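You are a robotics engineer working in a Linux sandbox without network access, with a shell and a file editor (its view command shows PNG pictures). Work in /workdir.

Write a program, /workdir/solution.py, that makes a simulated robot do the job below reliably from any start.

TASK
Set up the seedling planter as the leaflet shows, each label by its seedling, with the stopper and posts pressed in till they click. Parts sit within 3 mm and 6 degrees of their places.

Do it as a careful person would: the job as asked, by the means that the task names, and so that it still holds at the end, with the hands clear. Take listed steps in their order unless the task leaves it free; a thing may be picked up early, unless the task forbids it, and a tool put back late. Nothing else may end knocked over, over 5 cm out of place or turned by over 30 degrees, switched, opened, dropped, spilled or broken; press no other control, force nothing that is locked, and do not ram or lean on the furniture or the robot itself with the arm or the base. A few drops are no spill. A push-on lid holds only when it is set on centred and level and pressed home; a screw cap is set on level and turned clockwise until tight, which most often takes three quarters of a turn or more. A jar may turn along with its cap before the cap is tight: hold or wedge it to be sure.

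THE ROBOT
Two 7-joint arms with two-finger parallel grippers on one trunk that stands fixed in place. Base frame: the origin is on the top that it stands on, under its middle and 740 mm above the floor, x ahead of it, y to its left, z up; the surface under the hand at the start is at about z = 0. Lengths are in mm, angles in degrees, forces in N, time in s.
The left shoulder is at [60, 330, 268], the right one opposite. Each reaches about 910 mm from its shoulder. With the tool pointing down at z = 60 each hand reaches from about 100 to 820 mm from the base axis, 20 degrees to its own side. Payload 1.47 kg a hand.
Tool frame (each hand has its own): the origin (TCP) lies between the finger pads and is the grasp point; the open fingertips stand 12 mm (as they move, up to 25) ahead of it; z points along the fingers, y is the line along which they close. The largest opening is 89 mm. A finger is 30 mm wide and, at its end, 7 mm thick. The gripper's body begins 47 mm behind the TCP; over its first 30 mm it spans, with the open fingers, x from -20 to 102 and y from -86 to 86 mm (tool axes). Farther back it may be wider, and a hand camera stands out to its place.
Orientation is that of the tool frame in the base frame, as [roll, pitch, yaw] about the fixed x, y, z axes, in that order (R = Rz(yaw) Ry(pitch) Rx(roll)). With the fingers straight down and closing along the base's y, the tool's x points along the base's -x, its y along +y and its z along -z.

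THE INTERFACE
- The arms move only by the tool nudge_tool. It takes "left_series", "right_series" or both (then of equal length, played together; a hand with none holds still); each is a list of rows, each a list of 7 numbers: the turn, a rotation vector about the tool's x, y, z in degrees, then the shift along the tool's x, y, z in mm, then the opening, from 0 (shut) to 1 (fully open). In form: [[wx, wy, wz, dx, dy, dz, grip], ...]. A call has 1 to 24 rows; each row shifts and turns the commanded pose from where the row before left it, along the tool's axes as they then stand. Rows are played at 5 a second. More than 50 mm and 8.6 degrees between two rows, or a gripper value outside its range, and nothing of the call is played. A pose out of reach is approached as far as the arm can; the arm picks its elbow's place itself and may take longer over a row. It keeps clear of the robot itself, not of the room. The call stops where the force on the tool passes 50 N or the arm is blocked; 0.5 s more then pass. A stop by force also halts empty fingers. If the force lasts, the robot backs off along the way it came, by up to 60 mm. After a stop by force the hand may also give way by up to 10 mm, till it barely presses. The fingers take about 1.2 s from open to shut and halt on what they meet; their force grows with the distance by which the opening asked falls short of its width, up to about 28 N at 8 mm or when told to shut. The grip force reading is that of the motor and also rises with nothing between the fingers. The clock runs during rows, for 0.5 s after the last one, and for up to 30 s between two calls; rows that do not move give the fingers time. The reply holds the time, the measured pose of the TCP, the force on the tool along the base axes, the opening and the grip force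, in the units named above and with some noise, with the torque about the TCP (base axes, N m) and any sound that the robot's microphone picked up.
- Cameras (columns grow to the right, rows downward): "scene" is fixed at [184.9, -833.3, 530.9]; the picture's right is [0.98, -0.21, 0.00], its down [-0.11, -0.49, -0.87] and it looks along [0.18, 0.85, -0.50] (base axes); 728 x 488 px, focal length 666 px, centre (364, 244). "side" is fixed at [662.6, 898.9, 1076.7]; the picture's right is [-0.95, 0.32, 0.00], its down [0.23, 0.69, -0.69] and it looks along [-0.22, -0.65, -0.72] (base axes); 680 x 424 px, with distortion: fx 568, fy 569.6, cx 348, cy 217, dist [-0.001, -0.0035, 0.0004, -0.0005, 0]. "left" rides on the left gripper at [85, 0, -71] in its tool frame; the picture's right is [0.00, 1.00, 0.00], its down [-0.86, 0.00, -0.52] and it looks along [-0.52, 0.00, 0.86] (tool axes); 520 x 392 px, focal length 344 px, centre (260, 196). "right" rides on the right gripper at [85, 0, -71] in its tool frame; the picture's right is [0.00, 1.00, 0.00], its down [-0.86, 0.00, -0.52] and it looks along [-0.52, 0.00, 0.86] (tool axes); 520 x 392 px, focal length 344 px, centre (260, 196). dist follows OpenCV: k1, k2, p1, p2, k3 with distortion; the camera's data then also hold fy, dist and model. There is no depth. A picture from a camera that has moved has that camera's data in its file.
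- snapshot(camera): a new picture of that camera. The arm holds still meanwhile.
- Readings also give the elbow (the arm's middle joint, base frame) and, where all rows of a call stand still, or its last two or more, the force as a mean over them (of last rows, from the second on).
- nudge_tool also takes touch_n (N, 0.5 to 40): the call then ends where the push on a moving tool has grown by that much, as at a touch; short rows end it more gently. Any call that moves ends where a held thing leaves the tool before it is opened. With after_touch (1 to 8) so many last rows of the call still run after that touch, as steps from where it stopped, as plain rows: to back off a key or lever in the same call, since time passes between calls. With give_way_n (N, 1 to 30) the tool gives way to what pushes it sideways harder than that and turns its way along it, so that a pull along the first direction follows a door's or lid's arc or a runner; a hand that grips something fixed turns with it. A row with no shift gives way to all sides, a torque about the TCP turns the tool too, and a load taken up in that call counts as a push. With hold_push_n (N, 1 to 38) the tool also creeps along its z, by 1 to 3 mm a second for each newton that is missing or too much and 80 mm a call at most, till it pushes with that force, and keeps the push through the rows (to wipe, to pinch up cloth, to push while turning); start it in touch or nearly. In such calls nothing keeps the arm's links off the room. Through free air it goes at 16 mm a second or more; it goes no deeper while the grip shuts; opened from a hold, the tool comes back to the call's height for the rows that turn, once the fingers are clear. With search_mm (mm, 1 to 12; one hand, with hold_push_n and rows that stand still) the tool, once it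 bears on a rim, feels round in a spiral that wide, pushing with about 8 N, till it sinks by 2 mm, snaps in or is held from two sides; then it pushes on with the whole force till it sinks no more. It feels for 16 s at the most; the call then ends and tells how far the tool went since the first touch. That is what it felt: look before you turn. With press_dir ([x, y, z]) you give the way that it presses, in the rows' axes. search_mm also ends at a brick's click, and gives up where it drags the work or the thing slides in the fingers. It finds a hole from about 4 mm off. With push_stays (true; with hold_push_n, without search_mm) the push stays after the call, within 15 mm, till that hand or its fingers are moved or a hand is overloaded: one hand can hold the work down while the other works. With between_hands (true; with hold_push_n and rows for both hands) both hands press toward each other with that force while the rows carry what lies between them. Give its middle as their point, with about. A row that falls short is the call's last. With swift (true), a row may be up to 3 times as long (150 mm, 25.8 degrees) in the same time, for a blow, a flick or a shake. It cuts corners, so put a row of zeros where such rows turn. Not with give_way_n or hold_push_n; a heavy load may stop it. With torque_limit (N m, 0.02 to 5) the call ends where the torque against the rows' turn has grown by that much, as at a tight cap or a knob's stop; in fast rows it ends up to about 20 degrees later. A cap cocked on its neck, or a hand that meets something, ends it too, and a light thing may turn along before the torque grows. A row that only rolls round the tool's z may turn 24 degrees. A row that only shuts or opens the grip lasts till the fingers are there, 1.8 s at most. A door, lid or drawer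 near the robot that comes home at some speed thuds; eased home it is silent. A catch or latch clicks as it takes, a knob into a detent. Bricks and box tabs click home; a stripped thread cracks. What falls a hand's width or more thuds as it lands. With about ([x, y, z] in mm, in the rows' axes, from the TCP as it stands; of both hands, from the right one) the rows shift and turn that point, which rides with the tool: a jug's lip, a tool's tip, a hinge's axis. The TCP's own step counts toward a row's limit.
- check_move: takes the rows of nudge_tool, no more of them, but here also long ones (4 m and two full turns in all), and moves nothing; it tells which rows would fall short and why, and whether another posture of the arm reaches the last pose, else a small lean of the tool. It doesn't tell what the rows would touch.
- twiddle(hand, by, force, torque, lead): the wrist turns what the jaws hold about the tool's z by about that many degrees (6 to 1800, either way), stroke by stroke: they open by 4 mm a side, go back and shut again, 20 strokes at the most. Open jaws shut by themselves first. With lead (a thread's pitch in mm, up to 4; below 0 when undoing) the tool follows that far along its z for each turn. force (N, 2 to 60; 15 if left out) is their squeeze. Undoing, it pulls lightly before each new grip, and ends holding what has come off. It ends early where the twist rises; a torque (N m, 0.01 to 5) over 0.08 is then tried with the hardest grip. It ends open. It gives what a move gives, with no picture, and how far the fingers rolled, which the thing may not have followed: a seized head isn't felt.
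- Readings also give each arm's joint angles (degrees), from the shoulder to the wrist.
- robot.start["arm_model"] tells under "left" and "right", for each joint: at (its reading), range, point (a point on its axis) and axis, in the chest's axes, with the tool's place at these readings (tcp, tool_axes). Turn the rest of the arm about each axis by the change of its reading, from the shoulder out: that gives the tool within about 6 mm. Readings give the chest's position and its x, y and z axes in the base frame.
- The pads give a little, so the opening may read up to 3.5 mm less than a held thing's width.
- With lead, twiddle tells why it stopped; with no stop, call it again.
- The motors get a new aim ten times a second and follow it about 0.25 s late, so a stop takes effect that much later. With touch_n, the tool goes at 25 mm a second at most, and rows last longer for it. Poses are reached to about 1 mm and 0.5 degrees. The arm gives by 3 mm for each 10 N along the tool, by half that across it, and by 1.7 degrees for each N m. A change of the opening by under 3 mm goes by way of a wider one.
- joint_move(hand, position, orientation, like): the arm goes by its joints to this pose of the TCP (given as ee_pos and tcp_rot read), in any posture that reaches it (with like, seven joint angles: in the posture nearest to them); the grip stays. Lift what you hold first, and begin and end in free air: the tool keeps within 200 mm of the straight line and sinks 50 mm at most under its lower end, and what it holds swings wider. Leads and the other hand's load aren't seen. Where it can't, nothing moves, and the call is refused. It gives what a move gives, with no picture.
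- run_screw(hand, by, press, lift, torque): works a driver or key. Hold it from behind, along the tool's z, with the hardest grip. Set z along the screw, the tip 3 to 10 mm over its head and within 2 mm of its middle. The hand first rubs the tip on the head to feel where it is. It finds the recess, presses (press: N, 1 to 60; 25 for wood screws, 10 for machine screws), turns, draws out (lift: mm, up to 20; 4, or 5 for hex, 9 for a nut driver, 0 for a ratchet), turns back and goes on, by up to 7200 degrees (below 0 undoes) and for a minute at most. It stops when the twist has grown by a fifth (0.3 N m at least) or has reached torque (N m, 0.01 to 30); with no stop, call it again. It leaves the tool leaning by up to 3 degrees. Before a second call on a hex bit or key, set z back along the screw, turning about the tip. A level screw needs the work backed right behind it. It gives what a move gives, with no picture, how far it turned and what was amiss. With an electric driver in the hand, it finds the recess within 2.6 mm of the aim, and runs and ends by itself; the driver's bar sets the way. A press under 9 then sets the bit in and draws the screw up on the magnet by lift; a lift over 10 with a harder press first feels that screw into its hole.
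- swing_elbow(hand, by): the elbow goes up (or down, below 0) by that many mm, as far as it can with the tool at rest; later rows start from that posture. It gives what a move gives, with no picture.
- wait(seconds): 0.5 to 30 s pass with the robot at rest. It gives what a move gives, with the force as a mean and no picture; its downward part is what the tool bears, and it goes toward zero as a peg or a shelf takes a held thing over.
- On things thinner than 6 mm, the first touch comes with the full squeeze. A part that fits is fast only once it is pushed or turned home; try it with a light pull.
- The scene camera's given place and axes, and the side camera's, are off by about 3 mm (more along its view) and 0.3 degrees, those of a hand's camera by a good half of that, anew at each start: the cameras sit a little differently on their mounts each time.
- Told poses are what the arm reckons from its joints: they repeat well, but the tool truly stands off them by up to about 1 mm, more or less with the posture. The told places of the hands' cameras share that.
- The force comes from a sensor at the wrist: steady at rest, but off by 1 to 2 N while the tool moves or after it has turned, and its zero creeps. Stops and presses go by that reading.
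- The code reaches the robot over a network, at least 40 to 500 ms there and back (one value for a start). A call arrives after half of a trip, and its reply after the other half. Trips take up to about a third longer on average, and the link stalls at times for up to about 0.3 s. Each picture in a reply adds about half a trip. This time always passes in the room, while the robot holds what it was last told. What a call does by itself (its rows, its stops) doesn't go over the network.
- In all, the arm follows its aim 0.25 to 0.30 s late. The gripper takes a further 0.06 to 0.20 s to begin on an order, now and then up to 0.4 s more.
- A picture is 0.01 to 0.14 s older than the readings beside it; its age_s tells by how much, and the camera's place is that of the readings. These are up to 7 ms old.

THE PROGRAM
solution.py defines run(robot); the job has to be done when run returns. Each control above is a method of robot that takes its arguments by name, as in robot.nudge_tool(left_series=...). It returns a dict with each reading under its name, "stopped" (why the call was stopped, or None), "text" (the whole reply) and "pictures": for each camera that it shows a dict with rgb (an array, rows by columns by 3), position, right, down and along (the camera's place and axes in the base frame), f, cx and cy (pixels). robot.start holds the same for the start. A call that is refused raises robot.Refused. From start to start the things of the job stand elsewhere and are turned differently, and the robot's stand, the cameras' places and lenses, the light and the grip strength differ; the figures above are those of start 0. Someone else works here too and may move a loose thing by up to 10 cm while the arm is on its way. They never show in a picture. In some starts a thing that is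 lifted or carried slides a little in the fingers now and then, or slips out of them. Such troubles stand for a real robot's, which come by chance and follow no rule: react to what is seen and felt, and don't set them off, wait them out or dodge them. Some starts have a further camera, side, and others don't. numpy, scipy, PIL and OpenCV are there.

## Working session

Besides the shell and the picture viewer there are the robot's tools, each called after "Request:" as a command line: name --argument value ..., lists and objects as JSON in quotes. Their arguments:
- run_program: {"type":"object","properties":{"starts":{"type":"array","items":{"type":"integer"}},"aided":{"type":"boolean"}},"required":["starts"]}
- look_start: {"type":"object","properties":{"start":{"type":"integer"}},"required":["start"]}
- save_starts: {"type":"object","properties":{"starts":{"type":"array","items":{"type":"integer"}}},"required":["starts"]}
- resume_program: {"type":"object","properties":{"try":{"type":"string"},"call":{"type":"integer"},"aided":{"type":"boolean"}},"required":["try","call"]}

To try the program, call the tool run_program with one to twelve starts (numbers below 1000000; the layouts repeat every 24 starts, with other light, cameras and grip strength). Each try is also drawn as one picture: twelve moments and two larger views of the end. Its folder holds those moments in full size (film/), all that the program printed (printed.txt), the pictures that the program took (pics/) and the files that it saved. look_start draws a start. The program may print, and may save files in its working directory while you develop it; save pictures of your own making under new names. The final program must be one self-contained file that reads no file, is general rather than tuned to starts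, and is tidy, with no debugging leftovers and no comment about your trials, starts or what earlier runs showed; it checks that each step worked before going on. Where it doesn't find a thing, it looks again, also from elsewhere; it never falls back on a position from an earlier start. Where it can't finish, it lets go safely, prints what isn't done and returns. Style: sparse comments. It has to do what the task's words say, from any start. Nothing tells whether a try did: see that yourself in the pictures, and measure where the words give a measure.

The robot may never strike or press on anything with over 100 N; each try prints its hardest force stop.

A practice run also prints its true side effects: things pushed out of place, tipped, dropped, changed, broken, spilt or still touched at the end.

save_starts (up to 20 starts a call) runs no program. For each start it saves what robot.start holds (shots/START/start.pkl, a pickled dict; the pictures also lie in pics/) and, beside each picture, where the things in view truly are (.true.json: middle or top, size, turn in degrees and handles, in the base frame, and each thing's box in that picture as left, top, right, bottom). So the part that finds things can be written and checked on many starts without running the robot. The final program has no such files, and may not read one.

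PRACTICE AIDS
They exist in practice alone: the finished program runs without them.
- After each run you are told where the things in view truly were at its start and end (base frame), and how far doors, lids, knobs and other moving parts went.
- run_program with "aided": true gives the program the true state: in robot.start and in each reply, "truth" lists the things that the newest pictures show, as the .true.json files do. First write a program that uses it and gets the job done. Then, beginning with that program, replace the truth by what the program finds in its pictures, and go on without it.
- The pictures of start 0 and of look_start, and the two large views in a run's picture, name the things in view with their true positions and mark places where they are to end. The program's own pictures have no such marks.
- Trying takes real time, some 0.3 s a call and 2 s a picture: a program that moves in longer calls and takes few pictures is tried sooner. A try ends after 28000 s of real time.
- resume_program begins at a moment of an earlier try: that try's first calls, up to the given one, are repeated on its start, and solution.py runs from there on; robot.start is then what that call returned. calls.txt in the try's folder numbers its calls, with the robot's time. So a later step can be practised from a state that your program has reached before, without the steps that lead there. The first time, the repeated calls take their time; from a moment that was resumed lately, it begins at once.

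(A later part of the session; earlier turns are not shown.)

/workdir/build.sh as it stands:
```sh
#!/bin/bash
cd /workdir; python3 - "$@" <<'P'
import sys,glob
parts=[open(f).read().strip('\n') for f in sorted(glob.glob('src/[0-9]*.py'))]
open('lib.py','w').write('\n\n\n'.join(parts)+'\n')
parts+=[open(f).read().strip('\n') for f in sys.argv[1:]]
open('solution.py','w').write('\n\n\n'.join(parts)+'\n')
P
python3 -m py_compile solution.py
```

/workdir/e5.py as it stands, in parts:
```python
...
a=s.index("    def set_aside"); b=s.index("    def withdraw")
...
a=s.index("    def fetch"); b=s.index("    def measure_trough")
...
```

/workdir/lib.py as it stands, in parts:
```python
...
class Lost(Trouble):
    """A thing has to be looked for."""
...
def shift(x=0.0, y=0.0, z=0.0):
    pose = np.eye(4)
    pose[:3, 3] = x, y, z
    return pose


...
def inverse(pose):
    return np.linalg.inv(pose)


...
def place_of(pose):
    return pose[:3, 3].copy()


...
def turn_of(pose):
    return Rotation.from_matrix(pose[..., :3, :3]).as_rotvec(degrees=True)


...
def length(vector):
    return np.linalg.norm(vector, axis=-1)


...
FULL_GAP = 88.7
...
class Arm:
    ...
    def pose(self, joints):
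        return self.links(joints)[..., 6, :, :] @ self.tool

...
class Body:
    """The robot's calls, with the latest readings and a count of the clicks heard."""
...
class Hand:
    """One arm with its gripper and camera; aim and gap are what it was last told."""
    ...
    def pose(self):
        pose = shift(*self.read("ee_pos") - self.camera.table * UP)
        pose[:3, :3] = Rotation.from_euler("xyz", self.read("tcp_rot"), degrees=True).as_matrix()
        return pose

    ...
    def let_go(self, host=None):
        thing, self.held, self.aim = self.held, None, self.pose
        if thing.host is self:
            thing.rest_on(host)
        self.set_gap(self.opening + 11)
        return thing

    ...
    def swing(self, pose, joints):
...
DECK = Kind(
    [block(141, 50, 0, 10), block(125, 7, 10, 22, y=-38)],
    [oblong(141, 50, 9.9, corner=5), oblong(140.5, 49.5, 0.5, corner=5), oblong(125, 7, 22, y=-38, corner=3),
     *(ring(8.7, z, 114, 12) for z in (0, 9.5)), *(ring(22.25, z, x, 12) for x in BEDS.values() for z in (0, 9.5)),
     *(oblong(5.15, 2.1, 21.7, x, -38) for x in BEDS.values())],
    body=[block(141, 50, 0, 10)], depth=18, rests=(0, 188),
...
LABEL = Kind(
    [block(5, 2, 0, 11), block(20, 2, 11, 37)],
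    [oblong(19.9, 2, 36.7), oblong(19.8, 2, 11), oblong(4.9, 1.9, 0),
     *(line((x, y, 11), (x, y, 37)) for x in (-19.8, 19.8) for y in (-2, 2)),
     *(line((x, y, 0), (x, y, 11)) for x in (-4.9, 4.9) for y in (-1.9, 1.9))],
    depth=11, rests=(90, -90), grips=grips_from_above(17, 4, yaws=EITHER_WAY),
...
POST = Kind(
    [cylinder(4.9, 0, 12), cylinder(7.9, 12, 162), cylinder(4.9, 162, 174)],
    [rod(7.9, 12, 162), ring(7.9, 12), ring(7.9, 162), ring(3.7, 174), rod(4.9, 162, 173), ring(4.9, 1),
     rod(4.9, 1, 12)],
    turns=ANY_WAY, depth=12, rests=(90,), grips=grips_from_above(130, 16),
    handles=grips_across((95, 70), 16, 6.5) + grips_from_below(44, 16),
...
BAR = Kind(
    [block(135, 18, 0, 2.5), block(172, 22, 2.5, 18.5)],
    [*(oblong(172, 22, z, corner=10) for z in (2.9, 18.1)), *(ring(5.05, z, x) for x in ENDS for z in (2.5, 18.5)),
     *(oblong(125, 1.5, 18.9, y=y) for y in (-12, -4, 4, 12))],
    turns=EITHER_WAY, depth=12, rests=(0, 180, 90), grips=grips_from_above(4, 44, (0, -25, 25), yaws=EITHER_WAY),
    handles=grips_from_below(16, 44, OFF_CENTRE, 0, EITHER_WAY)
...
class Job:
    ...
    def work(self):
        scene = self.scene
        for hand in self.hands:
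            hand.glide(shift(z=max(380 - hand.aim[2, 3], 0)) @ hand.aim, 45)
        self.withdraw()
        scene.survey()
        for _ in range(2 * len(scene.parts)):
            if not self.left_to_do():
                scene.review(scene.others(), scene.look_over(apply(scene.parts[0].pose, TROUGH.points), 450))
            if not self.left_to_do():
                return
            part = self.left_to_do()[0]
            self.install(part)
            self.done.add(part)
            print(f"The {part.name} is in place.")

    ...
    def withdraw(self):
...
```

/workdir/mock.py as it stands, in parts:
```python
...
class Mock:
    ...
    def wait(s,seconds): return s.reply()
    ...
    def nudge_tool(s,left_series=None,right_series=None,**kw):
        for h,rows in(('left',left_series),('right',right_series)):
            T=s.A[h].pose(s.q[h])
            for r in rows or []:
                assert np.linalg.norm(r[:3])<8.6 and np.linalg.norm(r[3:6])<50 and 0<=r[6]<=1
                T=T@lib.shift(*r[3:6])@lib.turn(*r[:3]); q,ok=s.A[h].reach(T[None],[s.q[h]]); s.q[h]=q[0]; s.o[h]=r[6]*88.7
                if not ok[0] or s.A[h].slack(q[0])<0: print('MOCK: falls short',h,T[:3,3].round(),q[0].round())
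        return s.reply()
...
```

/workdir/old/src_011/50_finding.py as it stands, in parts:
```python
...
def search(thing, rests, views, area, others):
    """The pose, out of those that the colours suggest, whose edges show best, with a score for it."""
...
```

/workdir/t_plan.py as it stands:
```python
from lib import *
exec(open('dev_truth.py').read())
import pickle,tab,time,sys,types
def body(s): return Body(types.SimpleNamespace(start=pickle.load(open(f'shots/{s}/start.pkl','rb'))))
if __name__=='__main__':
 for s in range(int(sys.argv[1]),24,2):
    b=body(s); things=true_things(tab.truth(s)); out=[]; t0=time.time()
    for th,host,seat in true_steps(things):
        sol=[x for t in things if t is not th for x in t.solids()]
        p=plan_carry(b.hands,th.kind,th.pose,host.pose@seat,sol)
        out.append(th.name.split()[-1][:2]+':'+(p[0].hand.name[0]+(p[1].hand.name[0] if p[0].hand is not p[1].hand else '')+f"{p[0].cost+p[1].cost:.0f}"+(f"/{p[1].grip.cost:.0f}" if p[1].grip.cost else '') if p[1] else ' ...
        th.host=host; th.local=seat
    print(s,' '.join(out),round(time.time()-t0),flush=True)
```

```bash
cd /workdir && cat > dev_drop.py <<'E'
# dev only: opens the fingers during a carry to exercise the recovery; skips parts that fail
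_D = dict(left=None, seen=collections.Counter(), dice=None, skip=set())
_CHANCE = {DECK: (1, .6), LABEL: (1, .3), BAR: (1, .7)}
_grasp = Hand.grasp
def _grasp2(self, thing, width):
    _grasp(self, thing, width)
    if _D['dice'] is None: _D['dice'] = np.random.default_rng(int(abs(np.sum(self.body.robot.start['left_ee_pos']) * 10)))
    if self.other.held or width != thing.kind.grips[0].width: return
    if _D['dice'].random() < (*_CHANCE.get(thing.kind, ()), *[0] * 30)[_D['seen'][thing]]: _D['left'] = [_D['dice'].choice(['lift', 'way', 'way', 'end']), self, thing]
    _D['seen'][thing] += 1
Hand.grasp = _grasp2
_bcall = Body.call
def _bcall2(self, control, **a):
    if _D['left']:
        when, hand, thing = _D['left']; rows = None; u = _D['dice'].uniform(.2, 1)
        if hand.held is not thing: _D['left'] = None
        elif when == 'lift' and len(a.get(hand.name + '_series', [])) > 2 and a[hand.name + '_series'][0][5] < -8:
            rows = [list(r) for r in a[hand.name + '_series']]; rows = rows[:int(len(rows) * u) + 1]
        elif control == 'joint_move' and a['hand'] == hand.name and (when == 'way' or length((a['position'] - place_of(thing.goal))[:2]) < 60):
            at = lambda s: hand.joints + (np.array(a['like']) - hand.joints) * s
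            if when == 'end': u = 1
            j, p = at(u - .12), hand.arm.pose(at(u)); _D['left'] = None
            hand.swing(hand.arm.pose(j), j); d = inverse(hand.pose) @ p
            rows = [[*map(float, np.clip(turn_of(d) / 4, -4.5, 4.5)), *map(float, place_of(d) / 4), 0] for _ in range(4)]
        if rows:
            _D['left'] = None; g = min(1, (hand.opening + 8) / FULL_GAP)
            for r in rows[-2:]: r[6] = g
            self.robot.nudge_tool(**{hand.name + '_series': rows[:20] + [[0] * 6 + [g]] * 4})
            print('DROP', thing.name, when, place_of(hand.pose).round())
            self.reading = self.robot.wait(seconds=0.5)
            raise Lost(hand.let_go(), "slipped out")
    return _bcall(self, control, **a)
Body.call = _bcall2
_install, _left = Job.install, Job.left_to_do
def _install2(self, thing):
    try: _install(self, thing)
    except Exception as e:
        print('Stopping (dev skip)', e, '' if isinstance(e, Hopeless) else traceback.format_exc()); _D['skip'].add(thing)
        if 'cannot be found' in str(e): thing.host, thing.local = None, shift(3000)
        for p in self.scene.parts:
            if p.base in _D['skip'] or (p.kind is BAR and thing.kind is POST): _D['skip'].add(p)
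        self.withdraw()
Job.install = _install2
Job.left_to_do = lambda self: [p for p in _left(self) if p not in _D['skip']]
E
./build.sh dev_log.py dev_drop.py; (./py t_plan.py 0 > /tmp/o0 2>&1 &  ./py t_plan.py 1 > /tmp/o1 2>&1; wait; cat /tmp/o0 /tmp/o1); cat st.py
```

```text
0 de:l8 st:l21/8 cu:l10 cu:r22/8 cu:r11 se:r12 se:r8 se:r10 la:r11 la:r11 la:r11 po:l8 po:l6 ba:r8 9
2 de:l25 st:lr17 cu:l10 cu:r14 cu:r24/8 se:r10 se:r9 se:l8 la:r13 la:r11 la:r11 po:l7 po:l7 ba:l10 11
4 de:l20/8 st:l16 cu:l12 cu:r10 cu:r33/15 se:l9 se:r9 se:l8 la:r13 la:r12 la:r11 po:l7 po:l6 ba:l10 8
6 de:l14 st:l11 cu:l21/8 cu:r29/8 cu:l15 se:r13 se:r11 se:l7 la:r12 la:r11 la:r11 po:l9 po:l7 ba:r9 10
8 de:l22 st:l12 cu:r13 cu:r10 cu:r34/15 se:r8 se:r7 se:r18/8 la:r12 la:r12 la:r12 po:l9 po:l7 ba:r44/23 10
10 de:l8 st:l11 cu:r18 cu:r10 cu:r16 se:r10 se:r11 se:r8 la:r12 la:r12 la:r12 po:l10 po:l7 ba:r16 8
12 de:l9 st:l10 cu:l21 cu:l18 cu:l12 se:l8 se:r10 se:l8 la:l16 la:r13 la:r11 po:l7 po:l6 ba:l23/8 11
14 de:l20/8 st:lr12 cu:l11 cu:r11 cu:r25/8 se:r8 se:r8 se:r11 la:r12 la:r12 la:r12 po:l11 po:l6 ba:r47/16 12
16 de:l13 st:l10 cu:l12 cu:l11 cu:r13 se:l9 se:r9 se:r8 la:l15 la:l13 la:r11 po:l8 po:l7 ba:l44/16 9
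18 de:l16 st:l25/8 cu:r10 cu:r15 cu:r11 se:r13 se:r10 se:r8 la:r12 la:r12 la:r12 po:l10 po:l6 ba:l7 9
20 de:l13 st:l11 cu:l17 cu:r16 cu:r24/8 se:l9 se:l9 se:l9 la:l18 la:l17 la:r13 po:l7 po:l7 ba:l11 10
22 de:l10 st:l34/15 cu:r10 cu:r15 cu:r22/8 se:r11 se:r8 se:r9 la:r12 la:r12 la:r12 po:l11 po:l6 ba:r13 9
1 de:l19/8 st:l11 cu:l12 cu:r11 cu:r23/8 se:r10 se:r7 se:l9 la:r12 la:r11 la:r11 po:l7 po:l6 ba:r8 8
3 de:l10 st:l10 cu:l15 cu:l22/8 cu:l12 se:l8 se:l10 se:l8 la:l16 la:l14 la:l13 po:l7 po:l8 ba:l39/15 12
5 de:l9 st:l26/8 cu:r10 cu:r32/15 cu:r20/8 se:r8 se:r8 se:r9 la:r12 la:r12 la:r12 po:l10 po:l6 ba:l13 9
7 de:l9 st:l10 cu:l22/8 cu:r10 cu:r15 se:r18/8 se:r9 se:l8 la:r12 la:r12 la:r13 po:l7 po:l6 ba:r9 9
9 de:l23 st:l32/15 cu:r10 cu:r20/8 cu:r10 se:r7 se:r8 se:r12 la:r12 la:r12 la:r12 po:l11 po:l6 ba:r11 8
11 de:r22/8 st:l34/15 cu:r10 cu:r29/8 cu:r13 se:r14 se:r25/8 se:r9 la:r12 la:r12 la:r12 po:l7 po:l8 ba:l8 11
13 de:l25 st:l13 cu:r13 cu:r24/8 cu:r23/8 se:r33/15 se:r8 se:r13 la:r12 la:r12 la:r12 po:l7 po:l8 ba:r10 11
15 de:l14 st:l11 cu:l13 cu:l18 cu:r25/8 se:l10 se:l8 se:l7 la:r15 la:l12 la:r11 po:l7 po:l6 ba:r15 10
17 de:l9 st:l11 cu:r18 cu:r12 cu:l12 se:l8 se:r13 se:l7 la:r15 la:l12 la:r11 po:l7 po:l6 ba:l23 9
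19 de:r27 st:r23 cu:r30/8 cu:r12 cu:r12 se:r15 se:r8 se:r11 la:r12 la:r13 la:r13 po:r11 po:l7 ba:l18 13
21 de:l7 st:l34/15 cu:r12 cu:l19 cu:r23/8 se:r29/8 se:r12 se:r20/8 la:r12 la:r12 la:r11 po:l8 po:l9 ba:r28 15
23 de:l11 st:l29/8 cu:r22/8 cu:l10 cu:r13 se:r11 se:r8 se:r10 la:r15 la:r13 la:r15 po:r21/8 po:l7 ba:r7 11
import sys,re,glob
# st.py runprefix : per start, each lowering (heights at stops), troubles
for f in sorted(sum((glob.glob(f'runs/{p}*/printed.txt') for p in sys.argv[1:]),[])):
    out=[]; z=None
    for l in open(f):
        if l.startswith('LOWER'): z=float(re.findall(r'[-\d.]+',l)[-1]); out.append(' '+l.split()[1][:3].lower())
        elif z is not None and ('touch_n' in l or 'hold_push' in l) and '->' in l:
            out.append(('p' if 'hold_push' in l else ':')+'%.0f'%(float(re.search(r'-> \[(.*?)\]',l).group(1).split(',')[2])-z)+'*'*('snap' in l))
        elif l.startswith('FIT') and ' check ' in l: z=None
        elif l.startswith(('Setting','Stopping','EXC','DROP')): z=None; out.append(' <'+re.sub(r'Setting the |the (left|right) (hand|arm) was stopped.*?hand\): |the ','',l.strip())[:46]+'>')
        elif l.startswith('SEARCH') and int(l.split()[1])>14: out.append(' S%s=%s'%(l.split()[1],re.search(r'\] ([\d.]+)',l).group(1)))
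        elif 'REFUSED' in l: out.append('R')
        elif 'hand_over' in l: out.append('H')
    print(f.split('/')[1][4:],''.join(out).replace(':-0',':0')[:900])
```

Request:
run_program --starts '[120,121,122,123,124,125,126,127,128,129]' --aided true

```text
start 120: the program ran to its end; ended at 2091 s after 1357 calls; force stops 0; side effects: none; picture: runs/018_start120/film.png
truly, at the start (base frame, mm): planter trough middle [345.0, 38.0, 38.0], turned -95.0 degrees; planter deck middle [492.0, 318.0, 11.0], turned -2.0 degrees; net cup middle [485.0, 48.0, 26.0], turned 75.0 degrees; basil seedling middle [276.0, -304.0, 44.0], turned 119.0 degrees; basil label middle [435.0, -376.0, 26.0], turned -90.0 degrees; net cup middle [198.0, -191.0, 26.0], turned 169.0 degrees; radish seedling middle [362.0, -389.0, 44.0], turned -13.0 degrees; radish label middle [436.0, -216.0, 26.0], turned -90.0 degrees; net cup middle [531.0, -228.0, 26.0], turned 79.0 degrees; squash seedling middle [266.0, -215.0, 44.0], turned -92.0 degrees; squash label middle [435.0, -296.0, 26.0], turned -90.0 degrees; grow light bar middle [191.0, 53.0, 10.0], turned -94.0 degrees; filler stopper middle [254.0, 402.0, 12.0], turned -116.0 degrees; lamp post middle [359.0, 447.0, 95.0], turned -84.0 degrees; lamp post middle [423.0, 454.0, 95.0], turned -84.0 degrees; label holder middle [435.0, -296.0, 9.0], turned -90.0 degrees
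truly, at the end (base frame, mm): planter trough middle [345.0, 38.0, 38.0], turned -95.0 degrees; planter deck middle [345.0, 38.0, 69.0], turned -95.0 degrees; net cup middle [365.0, 133.0, 54.0], turned 86.0 degrees; basil seedling middle [365.0, 132.0, 76.0], turned 99.0 degrees; basil label middle [316.0, 137.0, 88.0], turned 85.0 degrees; net cup middle [353.0, -16.0, 54.0], turned 163.0 degrees; radish seedling middle [360.0, 59.0, 76.0], turned 73.0 degrees; radish label middle [436.0, -216.0, 26.0], turned -92.0 degrees; net cup middle [360.0, 59.0, 54.0], turned 104.0 degrees; squash seedling middle [353.0, -15.0, 76.0], turned -82.0 degrees; squash label middle [303.0, -12.0, 88.0], turned -94.0 degrees; grow light bar middle [345.0, 38.0, 233.0], turned -94.0 degrees; filler stopper middle [348.0, -77.0, 71.0], turned 105.0 degrees; lamp post middle [358.0, 194.0, 151.0], turned -140.0 degrees; lamp post middle [333.0, -119.0, 151.0], turned -139.0 degrees

start 121: the program ran to its end; ended at 2052 s after 1339 calls; force stops 0; side effects: none; picture: runs/018_start121/film.png
truly, at the start (base frame, mm): planter trough middle [335.0, 97.0, 38.0], turned -93.0 degrees; planter deck middle [260.0, 404.0, 11.0], turned -1.0 degrees; net cup middle [462.0, -43.0, 26.0], turned 104.0 degrees; basil seedling middle [362.0, -229.0, 44.0], turned 126.0 degrees; basil label middle [545.0, -285.0, 26.0], turned -61.0 degrees; net cup middle [459.0, 53.0, 26.0], turned -58.0 degrees; radish seedling middle [390.0, -304.0, 44.0], turned 160.0 degrees; radish label middle [468.0, -144.0, 26.0], turned -61.0 degrees; net cup middle [151.0, -187.0, 26.0], turned 167.0 degrees; squash seedling middle [235.0, -168.0, 44.0], turned -125.0 degrees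; squash label middle [506.0, -214.0, 26.0], turned -61.0 degrees; grow light bar middle [177.0, 74.0, 10.0], turned -92.0 degrees; filler stopper middle [238.0, 537.0, 12.0], turned 47.0 degrees; lamp post middle [395.0, 525.0, 95.0], turned -106.0 degrees; lamp post middle [458.0, 508.0, 95.0], turned -106.0 degrees; label holder middle [506.0, -214.0, 9.0], turned -61.0 degrees
truly, at the end (base frame, mm): planter trough middle [335.0, 97.0, 38.0], turned -93.0 degrees; planter deck middle [335.0, 98.0, 69.0], turned -93.0 degrees; net cup middle [353.0, 195.0, 54.0], turned 130.0 degrees; basil seedling middle [353.0, 195.0, 76.0], turned 92.0 degrees; basil label middle [303.0, 197.0, 88.0], turned -94.0 degrees; net cup middle [349.0, 119.0, 54.0], turned -61.0 degrees; radish seedling middle [349.0, 119.0, 76.0], turned -113.0 degrees; radish label middle [299.0, 123.0, 88.0], turned -93.0 degrees; net cup middle [345.0, 45.0, 54.0], turned 119.0 degrees; squash seedling middle [345.0, 44.0, 76.0], turned 112.0 degrees; squash label middle [294.0, 48.0, 88.0], turned -93.0 degrees; grow light bar middle [335.0, 98.0, 233.0], turned 87.0 degrees; filler stopper middle [341.0, -16.0, 71.0], turned -60.0 degrees; lamp post middle [344.0, 254.0, 151.0], turned -138.0 degrees; lamp post middle [327.0, -60.0, 151.0], turned -116.0 degrees

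start 122: the program ran to its end; ended at 3009 s after 1642 calls; force stops 0; side effects: none; picture: runs/018_start122/film.png
truly, at the start (base frame, mm): planter trough middle [370.0, 109.0, 38.0], turned -87.0 degrees; planter deck middle [371.0, 366.0, 11.0], turned -2.0 degrees; net cup middle [506.0, 116.0, 26.0], turned -162.0 degrees; basil seedling middle [358.0, -236.0, 44.0], turned -128.0 degrees; basil label middle [493.0, -306.0, 26.0], turned -99.0 degrees; net cup middle [99.0, 123.0, 26.0], turned 176.0 degrees; radish seedling middle [346.0, -338.0, 44.0], turned -94.0 degrees; radish label middle [518.0, -148.0, 26.0], turned -99.0 degrees; net cup middle [34.0, -173.0, 26.0], turned 78.0 degrees; squash seedling middle [362.0, -126.0, 44.0], turned 75.0 degrees; squash label middle [505.0, -227.0, 26.0], turned -99.0 degrees; grow light bar middle [230.0, 83.0, 10.0], turned -88.0 degrees; filler stopper middle [153.0, 478.0, 12.0], turned 138.0 degrees; lamp post middle [298.0, 467.0, 95.0], turned -91.0 degrees; lamp post middle [363.0, 466.0, 95.0], turned -91.0 degrees; label holder middle [505.0, -227.0, 9.0], turned -99.0 degrees
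truly, at the end (base frame, mm): planter trough middle [369.0, 109.0, 38.0], turned -87.0 degrees; planter deck middle [369.0, 108.0, 69.0], turned -87.0 degrees; net cup middle [385.0, 56.0, 54.0], turned -160.0 degrees; basil seedling middle [377.0, 206.0, 76.0], turned 2.0 degrees; basil label middle [326.0, 203.0, 88.0], turned -87.0 degrees; net cup middle [379.0, 131.0, 54.0], turned 130.0 degrees; radish seedling middle [379.0, 131.0, 76.0], turned 10.0 degrees; radish label middle [330.0, 128.0, 88.0], turned -87.0 degrees; net cup middle [376.0, 206.0, 54.0], turned -65.0 degrees; squash seedling middle [385.0, 56.0, 76.0], turned 81.0 degrees; squash label middle [334.0, 54.0, 88.0], turned 94.0 degrees; grow light bar middle [369.0, 109.0, 233.0], turned -86.0 degrees; filler stopper middle [387.0, -5.0, 71.0], turned 46.0 degrees; lamp post middle [359.0, 266.0, 151.0], turned -134.0 degrees; lamp post middle [378.0, -48.0, 151.0], turned -102.0 degrees

start 123: the program ran to its end; ended at 1434 s after 969 calls; force stops 0; side effects: none; picture: runs/018_start123/film.png
truly, at the start (base frame, mm): planter trough middle [338.0, 313.0, 38.0], turned -85.0 degrees; planter deck middle [441.0, 587.0, 11.0], turned -2.0 degrees; net cup middle [288.0, 86.0, 26.0], turned -114.0 degrees; basil seedling middle [376.0, -60.0, 44.0], turned -154.0 degrees; basil label middle [501.0, -127.0, 26.0], turned -82.0 degrees; net cup middle [76.0, 155.0, 26.0], turned -123.0 degrees; radish seedling middle [166.0, -135.0, 44.0], turned -26.0 degrees; radish label middle [479.0, 31.0, 26.0], turned -82.0 degrees; net cup middle [256.0, -47.0, 26.0], turned -115.0 degrees; squash seedling middle [355.0, 63.0, 44.0], turned 178.0 degrees; squash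 label middle [490.0, -48.0, 26.0], turned -82.0 degrees; grow light bar middle [206.0, 294.0, 10.0], turned -87.0 degrees; filler stopper middle [201.0, 705.0, 12.0], turned 110.0 degrees; lamp post middle [411.0, 708.0, 95.0], turned -79.0 degrees; lamp post middle [474.0, 721.0, 95.0], turned -79.0 degrees; label holder middle [490.0, -48.0, 9.0], turned -82.0 degrees
truly, at the end (base frame, mm): planter trough middle [337.0, 313.0, 38.0], turned -85.0 degrees; planter deck middle [336.0, 314.0, 69.0], turned -85.0 degrees; net cup middle [353.0, 262.0, 54.0], turned -46.0 degrees; basil seedling middle [340.0, 411.0, 76.0], turned -75.0 degrees; basil label middle [290.0, 407.0, 88.0], turned -85.0 degrees; net cup middle [347.0, 337.0, 54.0], turned -73.0 degrees; radish seedling middle [347.0, 336.0, 76.0], turned -55.0 degrees; radish label middle [297.0, 332.0, 88.0], turned 95.0 degrees; net cup middle [340.0, 411.0, 54.0], turned -50.0 degrees; squash seedling middle [353.0, 261.0, 75.0], turned -175.0 degrees; squash label middle [304.0, 258.0, 88.0], turned 96.0 degrees; grow light bar middle [322.0, 328.0, 164.0], turned 90.0 degrees; filler stopper middle [359.0, 201.0, 71.0], turned -50.0 degrees; lamp post middle [322.0, 469.0, 151.0], turned -100.0 degrees; lamp post middle [352.0, 157.0, 151.0], turned -114.0 degrees

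start 124: the program ran to its end; ended at 2611 s after 1594 calls; force stops 0; side effects: planter lamp was dropped, not set down; planter deck was dropped, not set down; picture: runs/018_start124/film.png
truly, at the start (base frame, mm): planter trough middle [362.0, 98.0, 38.0], turned -90.0 degrees; planter deck middle [425.0, 341.0, 11.0], turned 2.0 degrees; net cup middle [477.0, -50.0, 26.0], turned 84.0 degrees; basil seedling middle [268.0, -102.0, 44.0], turned 1.0 degrees; basil label middle [450.0, -287.0, 26.0], turned -93.0 degrees; net cup middle [539.0, -292.0, 26.0], turned -4.0 degrees; radish seedling middle [367.0, -216.0, 44.0], turned 110.0 degrees; radish label middle [458.0, -127.0, 26.0], turned -93.0 degrees; net cup middle [90.0, -216.0, 26.0], turned -51.0 degrees; squash seedling middle [348.0, -132.0, 44.0], turned -159.0 degrees; squash label middle [454.0, -207.0, 26.0], turned -93.0 degrees; grow light bar middle [162.0, 34.0, 10.0], turned 100.0 degrees; filler stopper middle [188.0, 497.0, 12.0], turned -128.0 degrees; lamp post middle [349.0, 498.0, 95.0], turned -74.0 degrees; lamp post middle [411.0, 515.0, 95.0], turned -74.0 degrees; post holder middle [349.0, 498.0, 10.0], turned -74.0 degrees
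truly, at the end (base frame, mm): planter trough middle [362.0, 97.0, 38.0], turned -90.0 degrees; planter deck middle [363.0, 97.0, 69.0], turned -90.0 degrees; net cup middle [375.0, 43.0, 54.0], turned 68.0 degrees; basil seedling middle [377.0, 193.0, 76.0], turned -61.0 degrees; basil label middle [326.0, 194.0, 88.0], turned 90.0 degrees; net cup middle [376.0, 118.0, 54.0], turned -5.0 degrees; radish seedling middle [376.0, 118.0, 76.0], turned -179.0 degrees; radish label middle [326.0, 120.0, 99.0], turned 89.0 degrees; net cup middle [376.0, 194.0, 54.0], turned 82.0 degrees; squash seedling middle [375.0, 42.0, 76.0], turned -160.0 degrees; squash label middle [325.0, 44.0, 88.0], turned -90.0 degrees; grow light bar middle [362.0, 97.0, 233.0], turned 89.0 degrees; filler stopper middle [374.0, -17.0, 71.0], turned 99.0 degrees; lamp post middle [363.0, 254.0, 151.0], turned -105.0 degrees; lamp post middle [361.0, -60.0, 151.0], turned -136.0 degrees

start 125: the program ran to its end; ended at 1593 s after 1111 calls; force stops 0; side effects: none; picture: runs/018_start125/film.png
truly, at the start (base frame, mm): planter trough middle [357.0, -31.0, 38.0], turned -58.0 degrees; planter deck middle [364.0, 235.0, 11.0], turned -1.0 degrees; net cup middle [395.0, -540.0, 26.0], turned 158.0 degrees; basil seedling middle [391.0, -260.0, 44.0], turned 62.0 degrees; basil label middle [483.0, -465.0, 26.0], turned -100.0 degrees; net cup middle [31.0, -209.0, 26.0], turned 111.0 degrees; radish seedling middle [345.0, -444.0, 44.0], turned -171.0 degrees; radish label middle [512.0, -308.0, 26.0], turned -100.0 degrees; net cup middle [192.0, -467.0, 26.0], turned 167.0 degrees; squash seedling middle [323.0, -324.0, 44.0], turned -84.0 degrees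; squash label middle [498.0, -387.0, 26.0], turned -100.0 degrees; grow light bar middle [145.0, -27.0, 10.0], turned 97.0 degrees; filler stopper middle [200.0, 402.0, 12.0], turned 76.0 degrees; lamp post middle [375.0, 343.0, 95.0], turned -84.0 degrees; lamp post middle [440.0, 349.0, 95.0], turned -84.0 degrees; label holder middle [498.0, -387.0, 9.0], turned -100.0 degrees
truly, at the end (base frame, mm): planter trough middle [357.0, -31.0, 38.0], turned -58.0 degrees; planter deck middle [356.0, -30.0, 69.0], turned -58.0 degrees; net cup middle [314.0, 59.0, 54.0], turned -125.0 degrees; basil seedling middle [314.0, 59.0, 76.0], turned 20.0 degrees; basil label middle [272.0, 32.0, 88.0], turned -58.0 degrees; net cup middle [395.0, -69.0, 54.0], turned 15.0 degrees; radish seedling middle [356.0, -5.0, 76.0], turned -153.0 degrees; radish label middle [313.0, -32.0, 88.0], turned 122.0 degrees; net cup middle [355.0, -5.0, 54.0], turned -130.0 degrees; squash seedling middle [395.0, -69.0, 76.0], turned -127.0 degrees; squash label middle [353.0, -95.0, 88.0], turned 122.0 degrees; grow light bar middle [357.0, -31.0, 233.0], turned 122.0 degrees; filler stopper middle [428.0, -120.0, 71.0], turned -12.0 degrees; lamp post middle [273.0, 102.0, 151.0], turned -133.0 degrees; lamp post middle [441.0, -164.0, 151.0], turned -133.0 degrees

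start 126: the program ran to its end; ended at 1514 s after 980 calls; force stops 0; side effects: none; picture: runs/018_start126/film.png
truly, at the start (base frame, mm): planter trough middle [380.0, 100.0, 38.0], turned -77.0 degrees; planter deck middle [303.0, 373.0, 11.0], turned -1.0 degrees; net cup middle [119.0, 151.0, 26.0], turned -31.0 degrees; basil seedling middle [258.0, -225.0, 44.0], turned 16.0 degrees; basil label middle [471.0, -338.0, 26.0], turned -92.0 degrees; net cup middle [180.0, -271.0, 26.0], turned -25.0 degrees; radish seedling middle [291.0, -284.0, 44.0], turned -21.0 degrees; radish label middle [478.0, -178.0, 26.0], turned -92.0 degrees; net cup middle [74.0, -86.0, 26.0], turned 88.0 degrees; squash seedling middle [240.0, -123.0, 44.0], turned 75.0 degrees; squash label middle [475.0, -258.0, 26.0], turned -92.0 degrees; grow light bar middle [223.0, 108.0, 10.0], turned -96.0 degrees; filler stopper middle [310.0, 557.0, 12.0], turned 108.0 degrees; lamp post middle [233.0, 477.0, 95.0], turned -91.0 degrees; lamp post middle [298.0, 476.0, 95.0], turned -91.0 degrees; label holder middle [475.0, -258.0, 9.0], turned -92.0 degrees
truly, at the end (base frame, mm): planter trough middle [380.0, 101.0, 38.0], turned -77.0 degrees; planter deck middle [381.0, 100.0, 69.0], turned -77.0 degrees; net cup middle [405.0, 51.0, 54.0], turned 60.0 degrees; basil seedling middle [371.0, 198.0, 76.0], turned -60.0 degrees; basil label middle [322.0, 186.0, 88.0], turned 103.0 degrees; net cup middle [370.0, 198.0, 54.0], turned 108.0 degrees; radish seedling middle [388.0, 124.0, 76.0], turned 8.0 degrees; radish label middle [339.0, 113.0, 88.0], turned -77.0 degrees; net cup middle [388.0, 124.0, 54.0], turned 147.0 degrees; squash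 seedling middle [405.0, 52.0, 76.0], turned 59.0 degrees; squash label middle [356.0, 40.0, 88.0], turned -77.0 degrees; grow light bar middle [379.0, 101.0, 233.0], turned 103.0 degrees; filler stopper middle [418.0, -8.0, 71.0], turned -89.0 degrees; lamp post middle [343.0, 254.0, 151.0], turned -136.0 degrees; lamp post middle [416.0, -52.0, 151.0], turned -151.0 degrees

start 127: the program ran to its end; ended at 1637 s after 991 calls; force stops 0; side effects: none; picture: runs/018_start127/film.png
truly, at the start (base frame, mm): planter trough middle [409.0, 111.0, 38.0], turned 59.0 degrees; planter deck middle [383.0, 375.0, 11.0], turned 0.0 degrees; net cup middle [70.0, -141.0, 26.0], turned -71.0 degrees; basil seedling middle [229.0, -240.0, 44.0], turned -106.0 degrees; basil label middle [451.0, -290.0, 26.0], turned -96.0 degrees; net cup middle [552.0, -379.0, 26.0], turned 124.0 degrees; radish seedling middle [304.0, -203.0, 44.0], turned 127.0 degrees; radish label middle [467.0, -131.0, 26.0], turned -96.0 degrees; net cup middle [295.0, -367.0, 26.0], turned -35.0 degrees; squash seedling middle [300.0, -112.0, 44.0], turned -61.0 degrees; squash label middle [459.0, -210.0, 26.0], turned -96.0 degrees; grow light bar middle [148.0, 98.0, 10.0], turned -110.0 degrees; filler stopper middle [283.0, 548.0, 12.0], turned -139.0 degrees; lamp post middle [432.0, 489.0, 95.0], turned -101.0 degrees; lamp post middle [496.0, 477.0, 95.0], turned -101.0 degrees; label holder middle [459.0, -210.0, 9.0], turned -96.0 degrees
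truly, at the end (base frame, mm): planter trough middle [409.0, 111.0, 38.0], turned 59.0 degrees; planter deck middle [410.0, 112.0, 69.0], turned 59.0 degrees; net cup middle [426.0, 164.0, 54.0], turned -163.0 degrees; basil seedling middle [349.0, 36.0, 76.0], turned -76.0 degrees; basil label middle [392.0, 10.0, 88.0], turned -121.0 degrees; net cup middle [387.0, 99.0, 54.0], turned 107.0 degrees; radish seedling middle [387.0, 99.0, 76.0], turned 112.0 degrees; radish label middle [431.0, 74.0, 88.0], turned 59.0 degrees; net cup middle [349.0, 36.0, 54.0], turned 128.0 degrees; squash seedling middle [425.0, 165.0, 76.0], turned 74.0 degrees; squash label middle [469.0, 138.0, 88.0], turned -121.0 degrees; grow light bar middle [409.0, 111.0, 233.0], turned -121.0 degrees; filler stopper middle [458.0, 216.0, 71.0], turned -80.0 degrees; lamp post middle [329.0, -24.0, 151.0], turned -166.0 degrees; lamp post middle [490.0, 246.0, 151.0], turned -106.0 degrees

start 128: the program ran to its end; ended at 1713 s after 1152 calls; force stops 0; side effects: none; picture: runs/018_start128/film.png
truly, at the start (base frame, mm): planter trough middle [348.0, -3.0, 38.0], turned -104.0 degrees; planter deck middle [344.0, 269.0, 11.0], turned 8.0 degrees; net cup middle [266.0, -442.0, 26.0], turned -25.0 degrees; basil seedling middle [336.0, -275.0, 44.0], turned -83.0 degrees; basil label middle [412.0, -432.0, 26.0], turned -106.0 degrees; net cup middle [562.0, -253.0, 26.0], turned -78.0 degrees; radish seedling middle [433.0, -514.0, 44.0], turned -93.0 degrees; radish label middle [456.0, -278.0, 26.0], turned -106.0 degrees; net cup middle [167.0, -357.0, 26.0], turned 58.0 degrees; squash seedling middle [232.0, -250.0, 44.0], turned 164.0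 degrees; squash label middle [434.0, -355.0, 26.0], turned -106.0 degrees; grow light bar middle [97.0, -11.0, 10.0], turned -85.0 degrees; filler stopper middle [293.0, 475.0, 12.0], turned 44.0 degrees; lamp post middle [315.0, 395.0, 95.0], turned -93.0 degrees; lamp post middle [380.0, 392.0, 95.0], turned -93.0 degrees; leaflet middle [705.0, 38.0, 133.0], turned -93.0 degrees
truly, at the end (base frame, mm): planter trough middle [348.0, -3.0, 38.0], turned -104.0 degrees; planter deck middle [348.0, -2.0, 69.0], turned -104.0 degrees; net cup middle [348.0, -57.0, 54.0], turned -34.0 degrees; basil seedling middle [383.0, 88.0, 76.0], turned -82.0 degrees; basil label middle [334.0, 101.0, 88.0], turned -103.0 degrees; net cup middle [383.0, 89.0, 54.0], turned -82.0 degrees; radish seedling middle [365.0, 16.0, 76.0], turned 43.0 degrees; radish label middle [316.0, 28.0, 88.0], turned -104.0 degrees; net cup middle [365.0, 16.0, 54.0], turned 46.0 degrees; squash seedling middle [348.0, -56.0, 76.0], turned -150.0 degrees; squash label middle [299.0, -45.0, 88.0], turned -103.0 degrees; grow light bar middle [348.0, -3.0, 233.0], turned -104.0 degrees; filler stopper middle [333.0, -116.0, 71.0], turned -116.0 degrees; lamp post middle [385.0, 150.0, 151.0], turned -119.0 degrees; lamp post middle [311.0, -155.0, 151.0], turned -164.0 degrees

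start 129: the program ran to its end; ended at 2838 s after 1533 calls; force stops 0; side effects: none; picture: runs/018_start129/film.png
truly, at the start (base frame, mm): planter trough middle [417.0, -90.0, 38.0], turned -95.0 degrees; planter deck middle [380.0, 173.0, 11.0], turned 0.0 degrees; net cup middle [400.0, -617.0, 26.0], turned 36.0 degrees; basil seedling middle [492.0, -332.0, 44.0], turned 1.0 degrees; basil label middle [438.0, -500.0, 26.0], turned -90.0 degrees; net cup middle [181.0, -464.0, 26.0], turned -57.0 degrees; radish seedling middle [379.0, -382.0, 44.0], turned 95.0 degrees; radish label middle [438.0, -340.0, 26.0], turned -90.0 degrees; net cup middle [584.0, -423.0, 26.0], turned 44.0 degrees; squash seedling middle [271.0, -324.0, 44.0], turned 141.0 degrees; squash label middle [438.0, -420.0, 26.0], turned -90.0 degrees; grow light bar middle [189.0, -146.0, 10.0], turned 86.0 degrees; filler stopper middle [191.0, 295.0, 12.0], turned -14.0 degrees; lamp post middle [355.0, 304.0, 95.0], turned -100.0 degrees; lamp post middle [419.0, 293.0, 95.0], turned -100.0 degrees; label holder middle [438.0, -420.0, 9.0], turned -90.0 degrees
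truly, at the end (base frame, mm): planter trough middle [416.0, -90.0, 38.0], turned -95.0 degrees; planter deck middle [416.0, -90.0, 69.0], turned -95.0 degrees; net cup middle [436.0, 6.0, 54.0], turned 105.0 degrees; basil seedling middle [437.0, 6.0, 76.0], turned 86.0 degrees; basil label middle [386.0, 10.0, 88.0], turned -95.0 degrees; net cup middle [430.0, -69.0, 54.0], turned -50.0 degrees; radish seedling middle [430.0, -69.0, 76.0], turned 164.0 degrees; radish label middle [380.0, -65.0, 88.0], turned -95.0 degrees; net cup middle [424.0, -144.0, 54.0], turned 68.0 degrees; squash seedling middle [424.0, -144.0, 76.0], turned 166.0 degrees; squash label middle [196.0, 120.0, 2.0], turned 38.0 degrees; grow light bar middle [416.0, -90.0, 233.0], turned 85.0 degrees; filler stopper middle [418.0, -204.0, 71.0], turned 102.0 degrees; lamp post middle [429.0, 66.0, 151.0], turned -154.0 degrees; lamp post middle [403.0, -247.0, 151.0], turned -110.0 degrees
```

```bash
cd /workdir && cat > st2.py <<'E'
import sys,re,glob
# st2.py prefix: compact story of drops / searches / plans / troubles
for f in sorted(sum((glob.glob(f'runs/{p}*/printed.txt') for p in sys.argv[1:]),[])):
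    print(f.split('/')[1]); out=[]; S=''
    for l in open(f):
        l=l.strip()
        if l.startswith('DROP'): out.append('DROP-'+l.split('[')[0].split()[-1])
        elif l.startswith('SEARCH') and int(l.split()[1])>14:
            m=re.search(r'\] ([\d.]+) ?(\[.*?\])? ?(-?\d+)? ?(\d+)?',l); S='S%s=%s'%(l.split()[1],m.group(1))+(' z%s t%s'%(m.group(2)[1:-1].split()[-1][:-1],m.group(4)) if m.group(2) else '')
            if out and out[-1].startswith('S%d='%(int(l.split()[1])-1)): out.pop()
            out.append(S)
        elif l.startswith('PLAN'): w=l.split(); out.append('P-' if 'None' in l else 'P'+w[3][0]+w[9][0])
        elif l.startswith('RESCUE'): out.append('Q-' if 'None' in l else 'Q'+l.split()[4])
        elif l.startswith(('Setting','Stopping','EXC')): out.append('<'+re.sub(r'Setting the .*?: |the (left|right) (hand|arm) was stopped.*?hand\): |the |\w+ label |light bar |deck ','',l)[:26]+'>')
        elif 'REFUSED' in l: out.append('R')
        elif l.startswith('The ') and 'in place' in l:
            if len(out)>1: print('  ',l[4:-13],':',' '.join(out)[:700])
            out=[]
    if out: print('   end',' '.join(out)[:500])
E
python3 st2.py 018
```

```text
018_start120
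   deck : Pll <is not where it was.> S21=1.41 z11 t0 S23=0.0 Pll DROP-end <slipped out.> S45=1.42 z81 t7 Prr
   net cup : Pll <net cup slipped out.> S89=1.69 z26 t1 Pll
   basil label : Prr DROP-end <slipped out.> S167=1.52 z82 t93 Plr
   radish label : Prr DROP-way <slipped out.> S207=1.29 z37 t180 Prl <is not between fingers.> S229=1.3 z37 t179 Prl <is not between fingers.> S251=1.36 z36 t179 Prl <is not between fingers.> S273=1.31 z36 t180 Prl <is not between fingers.> S295=1.33 z37 t179 Prl <is not between fingers.> S317=1.35 z37 t180 Prl <is not between fingers.> S339=1.34 z36 t179 Prl <is not between fingers.> S361=1.36 z36 t179 Prl <is not between fingers.> S383=1.34 z36 t179 Prl <is not between fingers.> S405=1.35 z37 t179 Prl <is not between fingers.> S427=1.32 z36 t179 Prl <is not between fingers.> S449=1.35 z36 t179 Prl <is not between fingers.> S471=1.35 z37 t179 Prl <is not between fingers.> <Stopping (dev skip) could >
   squash label : Prr DROP-lift <slipped out.> S498=1.31 z26 t0 Prr
   light bar : Prr DROP-way <slipped out.> S551=1.62 z10 t0 Prr DROP-lift <slipped out.> S574=1.65 z10 t0 Prr
018_start121
   deck : Pll DROP-way <slipped out.> S20=1.33 z10 t0 Pll DROP-way <slipped out.> S43=1.37 z10 t0 Pll
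   basil label : Prr DROP-way <slipped out.> S143=1.45 z26 t1 Prr DROP-lift <slipped out.> S165=1.33 z26 t1 S167=0.0 Prr
   radish label : Prr DROP-way <slipped out.> S200=1.25 z36 t179 Prl <is not between fingers.> S222=1.16 z36 t180 Prl <is not between fingers.> S244=1.14 z36 t179 Prl <is not between fingers.> S266=1.13 z37 t180 Prl <is not between fingers.> S288=1.14 z37 t180 Prl <is not between fingers.> S310=1.14 z37 t180 Prl <is not between fingers.> S332=1.2 z37 t179 Prl <is not between fingers.> S354=1.16 z37 t179 Prl <is not between fingers.> S376=1.18 z37 t179 Prl <is not between fingers.> S398=1.14 z37 t180 Prl <is not between fingers.> S420=1.4 z26 t0 Prr
   squash label : Prr DROP-lift <slipped out.> S454=1.46 z26 t1 S456=0.41 z133 t0 Prr
   light bar : Prr <slipped out.> S508=1.55 z9 t180 P- Q- <was drawn out of a tight s> S528=1.61 z9 t179 Prl <slipped out.> S553=1.73 z9 t180 Prl
018_start122
   deck : Pll DROP-way <slipped out.> S20=1.43 z84 t3 Prr DROP-way <slipped out.> S43=1.44 z60 t20 Prr <slipped out.> S66=1.45 z58 t19 Prr
   net cup : Prr <right arm finds no way to > <right arm finds no way to >
   basil label : Pll DROP-end <slipped out.> S172=1.53 z83 t50 P- Qw40 <is not between fingers.> S194=1.36 z78 t66 P- Q- <was drawn out of a tight s> S214=1.37 z78 t69 P- Q- <was drawn out of a tight s> S234=1.47 z78 t89 P- Q- <was drawn out of a tight s> S254=1.48 z77 t89 P- Q- <was drawn out of a tight s> S274=1.5 z79 t100 P- Q- <was drawn out of a tight s> S294=1.39 z78 t93 P- Q- <was drawn out of a tight s> S314=1.44 z82 t93 Prl
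   radish label : Prr DROP-end <slipped out.> S354=1.37 z87 t0 Prr
   squash label : Prr DROP-end <slipped out.> S386=1.42 z82 t94 Prl <slipped out.> S422=1.3 z2 t90 Plr
   light bar : Pll DROP-lift <slipped out.> S481=1.75 z10 t0 Prr DROP-end <slipped out.> S504=1.24 z24 t94 Prl <it does not go in.> <it does not go in.> Pll <was laid down for a better> S595=1.71 z10 t0 Pll
018_start123
   deck : Pll DROP-way <slipped out.> S20=1.38 z10 t0 Pll
   basil label : Pll DROP-lift <slipped out.> S122=1.37 z26 t1 Pll
   radish label : Pll DROP-way <slipped out.> S156=1.64 z2 t91 P- Qw40 Prl <was laid down for a better> S179=1.44 z2 t91 Prl <slipped out.> S203=1.69 z2 t89 Prl
   squash label : Pll DROP-end <slipped out.> S241=1.32 z81 t93 Prl <is not between fingers.> S263=1.38 z82 t93 Plr <is not between fingers.> S285=1.16 z76 t68 P- Qw40 <force on tool changed by a> P- Q- <was drawn out of a tight s> S308=1.36 z82 t93 Plr
   light bar : Pll DROP-end <slipped out.> <left arm finds no way to [> <left arm finds no way to [> <left arm finds no way to [> <left arm finds no way to [> <left arm finds no way to [> <left arm finds no way to [> <left arm finds no way to [> <left arm finds no way to [> <left arm finds no way to [> <left arm finds no way to [> <left arm finds no way to [> <left arm finds no way to [> <left arm finds no way to [> <Stopping (dev skip) could >
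   end <Stopping: left arm finds n>
018_start124
   deck : Pll DROP-way <slipped out.> S20=1.45 z10 t0 Pll DROP-way <slipped out.> S43=1.46 z10 t0 Pll
   radish seedling : Prr <radish seedling slipped ou> S123=1.3 z42 t0 Prr
   basil label : Prr DROP-way <slipped out.> S167=1.24 z26 t1 Prr DROP-way <slipped out.> S189=1.49 z1 t89 Prl
   radish label : Prr DROP-end <slipped out.> S229=1.34 z81 t89 Plr
   squash label : Prr DROP-end <slipped out.> S267=1.55 z82 t50 P- Qw40 Pll <was laid down for a better> S290=1.37 z2 t89 P- Qw40 <is not between fingers.> S312=1.31 z1 t91 P- Q- <was drawn out of a tight s> S332=1.29 z1 t90 P- Q- <was drawn out of a tight s> S352=1.27 z1 t90 P- Qw37 Prl <slipped out.> S375=1.47 z2 t91 P- Qw37 <is not between fingers.> S397=1.49 z1 t89 P- Qw37 Plr <was laid down for a better> S420=1.2 z2 t90 Plr <is not where it was.> S443=1.18 z1 t90 Plr
   light bar : Pll DROP-lift <slipped out.> S502=1.43 z9 t0 Pll DROP-end <slipped out.> S525=1.29 z9 t0 Pll <is not where it was.> S548=1.37 z10 t0 Prr <it does not go in.> <it does not go in.> Pll <was laid down for a better> S642=1.77 z10 t0 Pll
018_start125
   deck : Pll <is not where it was.> S21=1.39 z10 t0 Pll DROP-lift <slipped out.> S44=1.39 z11 t0 Pll DROP-way <slipped out.> S67=1.33 z10 t0 Pll <slipped out.> S124=1.41 z68 t0
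   basil label : Prr DROP-way <slipped out.> S212=1.52 z25 t0 Prr
   radish label : Prr DROP-end <slipped out.> S244=1.39 z99 t1 Prr DROP-way <slipped out.> S266=1.3 z81 t86 P- Q- <was drawn out of a tight s> S286=1.29 z82 t87 Prl
   squash label : Prr DROP-way <slipped out.> S324=1.03 z86 t0 Prr
   light bar : Pll DROP-end <slipped out.> S377=1.7 z9 t180 Plr <it does not go in.>
018_start126
   deck : Pll DROP-lift <slipped out.> S20=1.43 z11 t0 Pll DROP-lift <slipped out.> S43=1.37 z10 t0 Pll
   basil label : Prr DROP-way <slipped out.> S142=1.75 z14 t48 Prl
   radish label : Prr DROP-lift <slipped out.> S182=1.57 z26 t1 Prr DROP-way <slipped out.> S204=1.51 z26 t1 Prr
   squash label : Prr DROP-end <slipped out.> S238=1.61 z78 t66 P- Qw40 Prl <was laid down for a better> S261=1.64 z2 t90 Prl
   light bar : Prr DROP-end <slipped out.> S320=1.62 z9 t179 Prl
018_start127
   deck : Pll <is not where it was.> S21=1.37 z10 t0 Pll DROP-lift <slipped out.> S44=1.38 z10 t0 Pll
   basil label : Prr DROP-way <slipped out.> S139=1.62 z2 t92 Prl
   radish label : Prr <slipped out.> S179=1.57 z26 t1 Prr
   squash label : Prr DROP-lift <slipped out.> S213=1.53 z25 t0 Prr DROP-way <slipped out.> S235=1.33 z2 t92 Prl
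   light bar : Prr DROP-way <slipped out.> S293=1.64 z9 t0 R R R S294=1.72 z9 t0 Prr DROP-lift <slipped out.> S317=1.64 z10 t0 Prr
018_start128
   deck : Pll DROP-way <slipped out.> S20=1.43 z84 t4 Prr DROP-lift <slipped out.> S43=1.41 z83 t9 Prr
   basil label : Prr DROP-way <slipped out.> S149=1.46 z2 t89 Prl
   radish label : Prr <slipped out.> S189=1.53 z26 t0 Prr
   squash label : Prr DROP-way <slipped out.> S223=1.46 z20 t89 Prl
   light bar : Prr R R R <right arm finds no way to > Pll DROP-way <slipped out.> S282=1.6 z9 t179 Plr DROP-way <slipped out.> S307=1.56 z9 t176 Plr <it does not go in.>
018_start129
   deck : Pll DROP-way <slipped out.> S20=1.45 z83 t13 Pll
   basil label : Prr DROP-lift <slipped out.> S120=1.41 z25 t0 Prr DROP-lift <slipped out.> S142=1.43 z25 t1 Prr
   radish label : Prr DROP-end <slipped out.> S176=1.66 z83 t50 P- Qw40 <is not between fingers.> S198=1.49 z77 t69 P- Q- <was drawn out of a tight s> S218=1.4 z78 t62 P- Qw40 Plr <was laid down for a better> S241=1.37 z1 t92 Prl
   squash label : Prr DROP-way <slipped out.> S279=1.41 z38 t90 P- Qw4 P- P- P- P- P- P- P- P- P- P- DROP-way <slipped out.> S311=1.36 z38 t90 P- Qw4 P- P- P- P- P- P- P- P- P- P- <was laid down for a better> S343=1.32 z19 t90 P- Qw4 P- P- P- P- P- P- P- P- P- P- <was laid down for a better> S375=1.27 z20 t89 P- Qw4 P- P- P- P- P- P- P- P- P- P- <was laid down for a better> S407=1.3 z20 t90 P- Qw4 P- P- P- P- P- P- P- P- P- P- <was laid down for a better> S439=1.3 z20 t90 P- Qw4 P- P- P- P- P- P- P- P- P- P- <was laid down for a better> S471=1.29 z19 t90 P- Qw4 P- P- P- P- P- P- P- P- P- P- <was laid down for a better> S503=1.26 z19 t90 P- Qw4 P- P- P- P- P- P- P- P- P- P- <was laid down for a better> S535=1.
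   light bar : Prr DROP-end <slipped out.> S719=1.61 z10 t0 S737=0.6 z29 t17 Prr
   end S771=1.43 z1 t91
```

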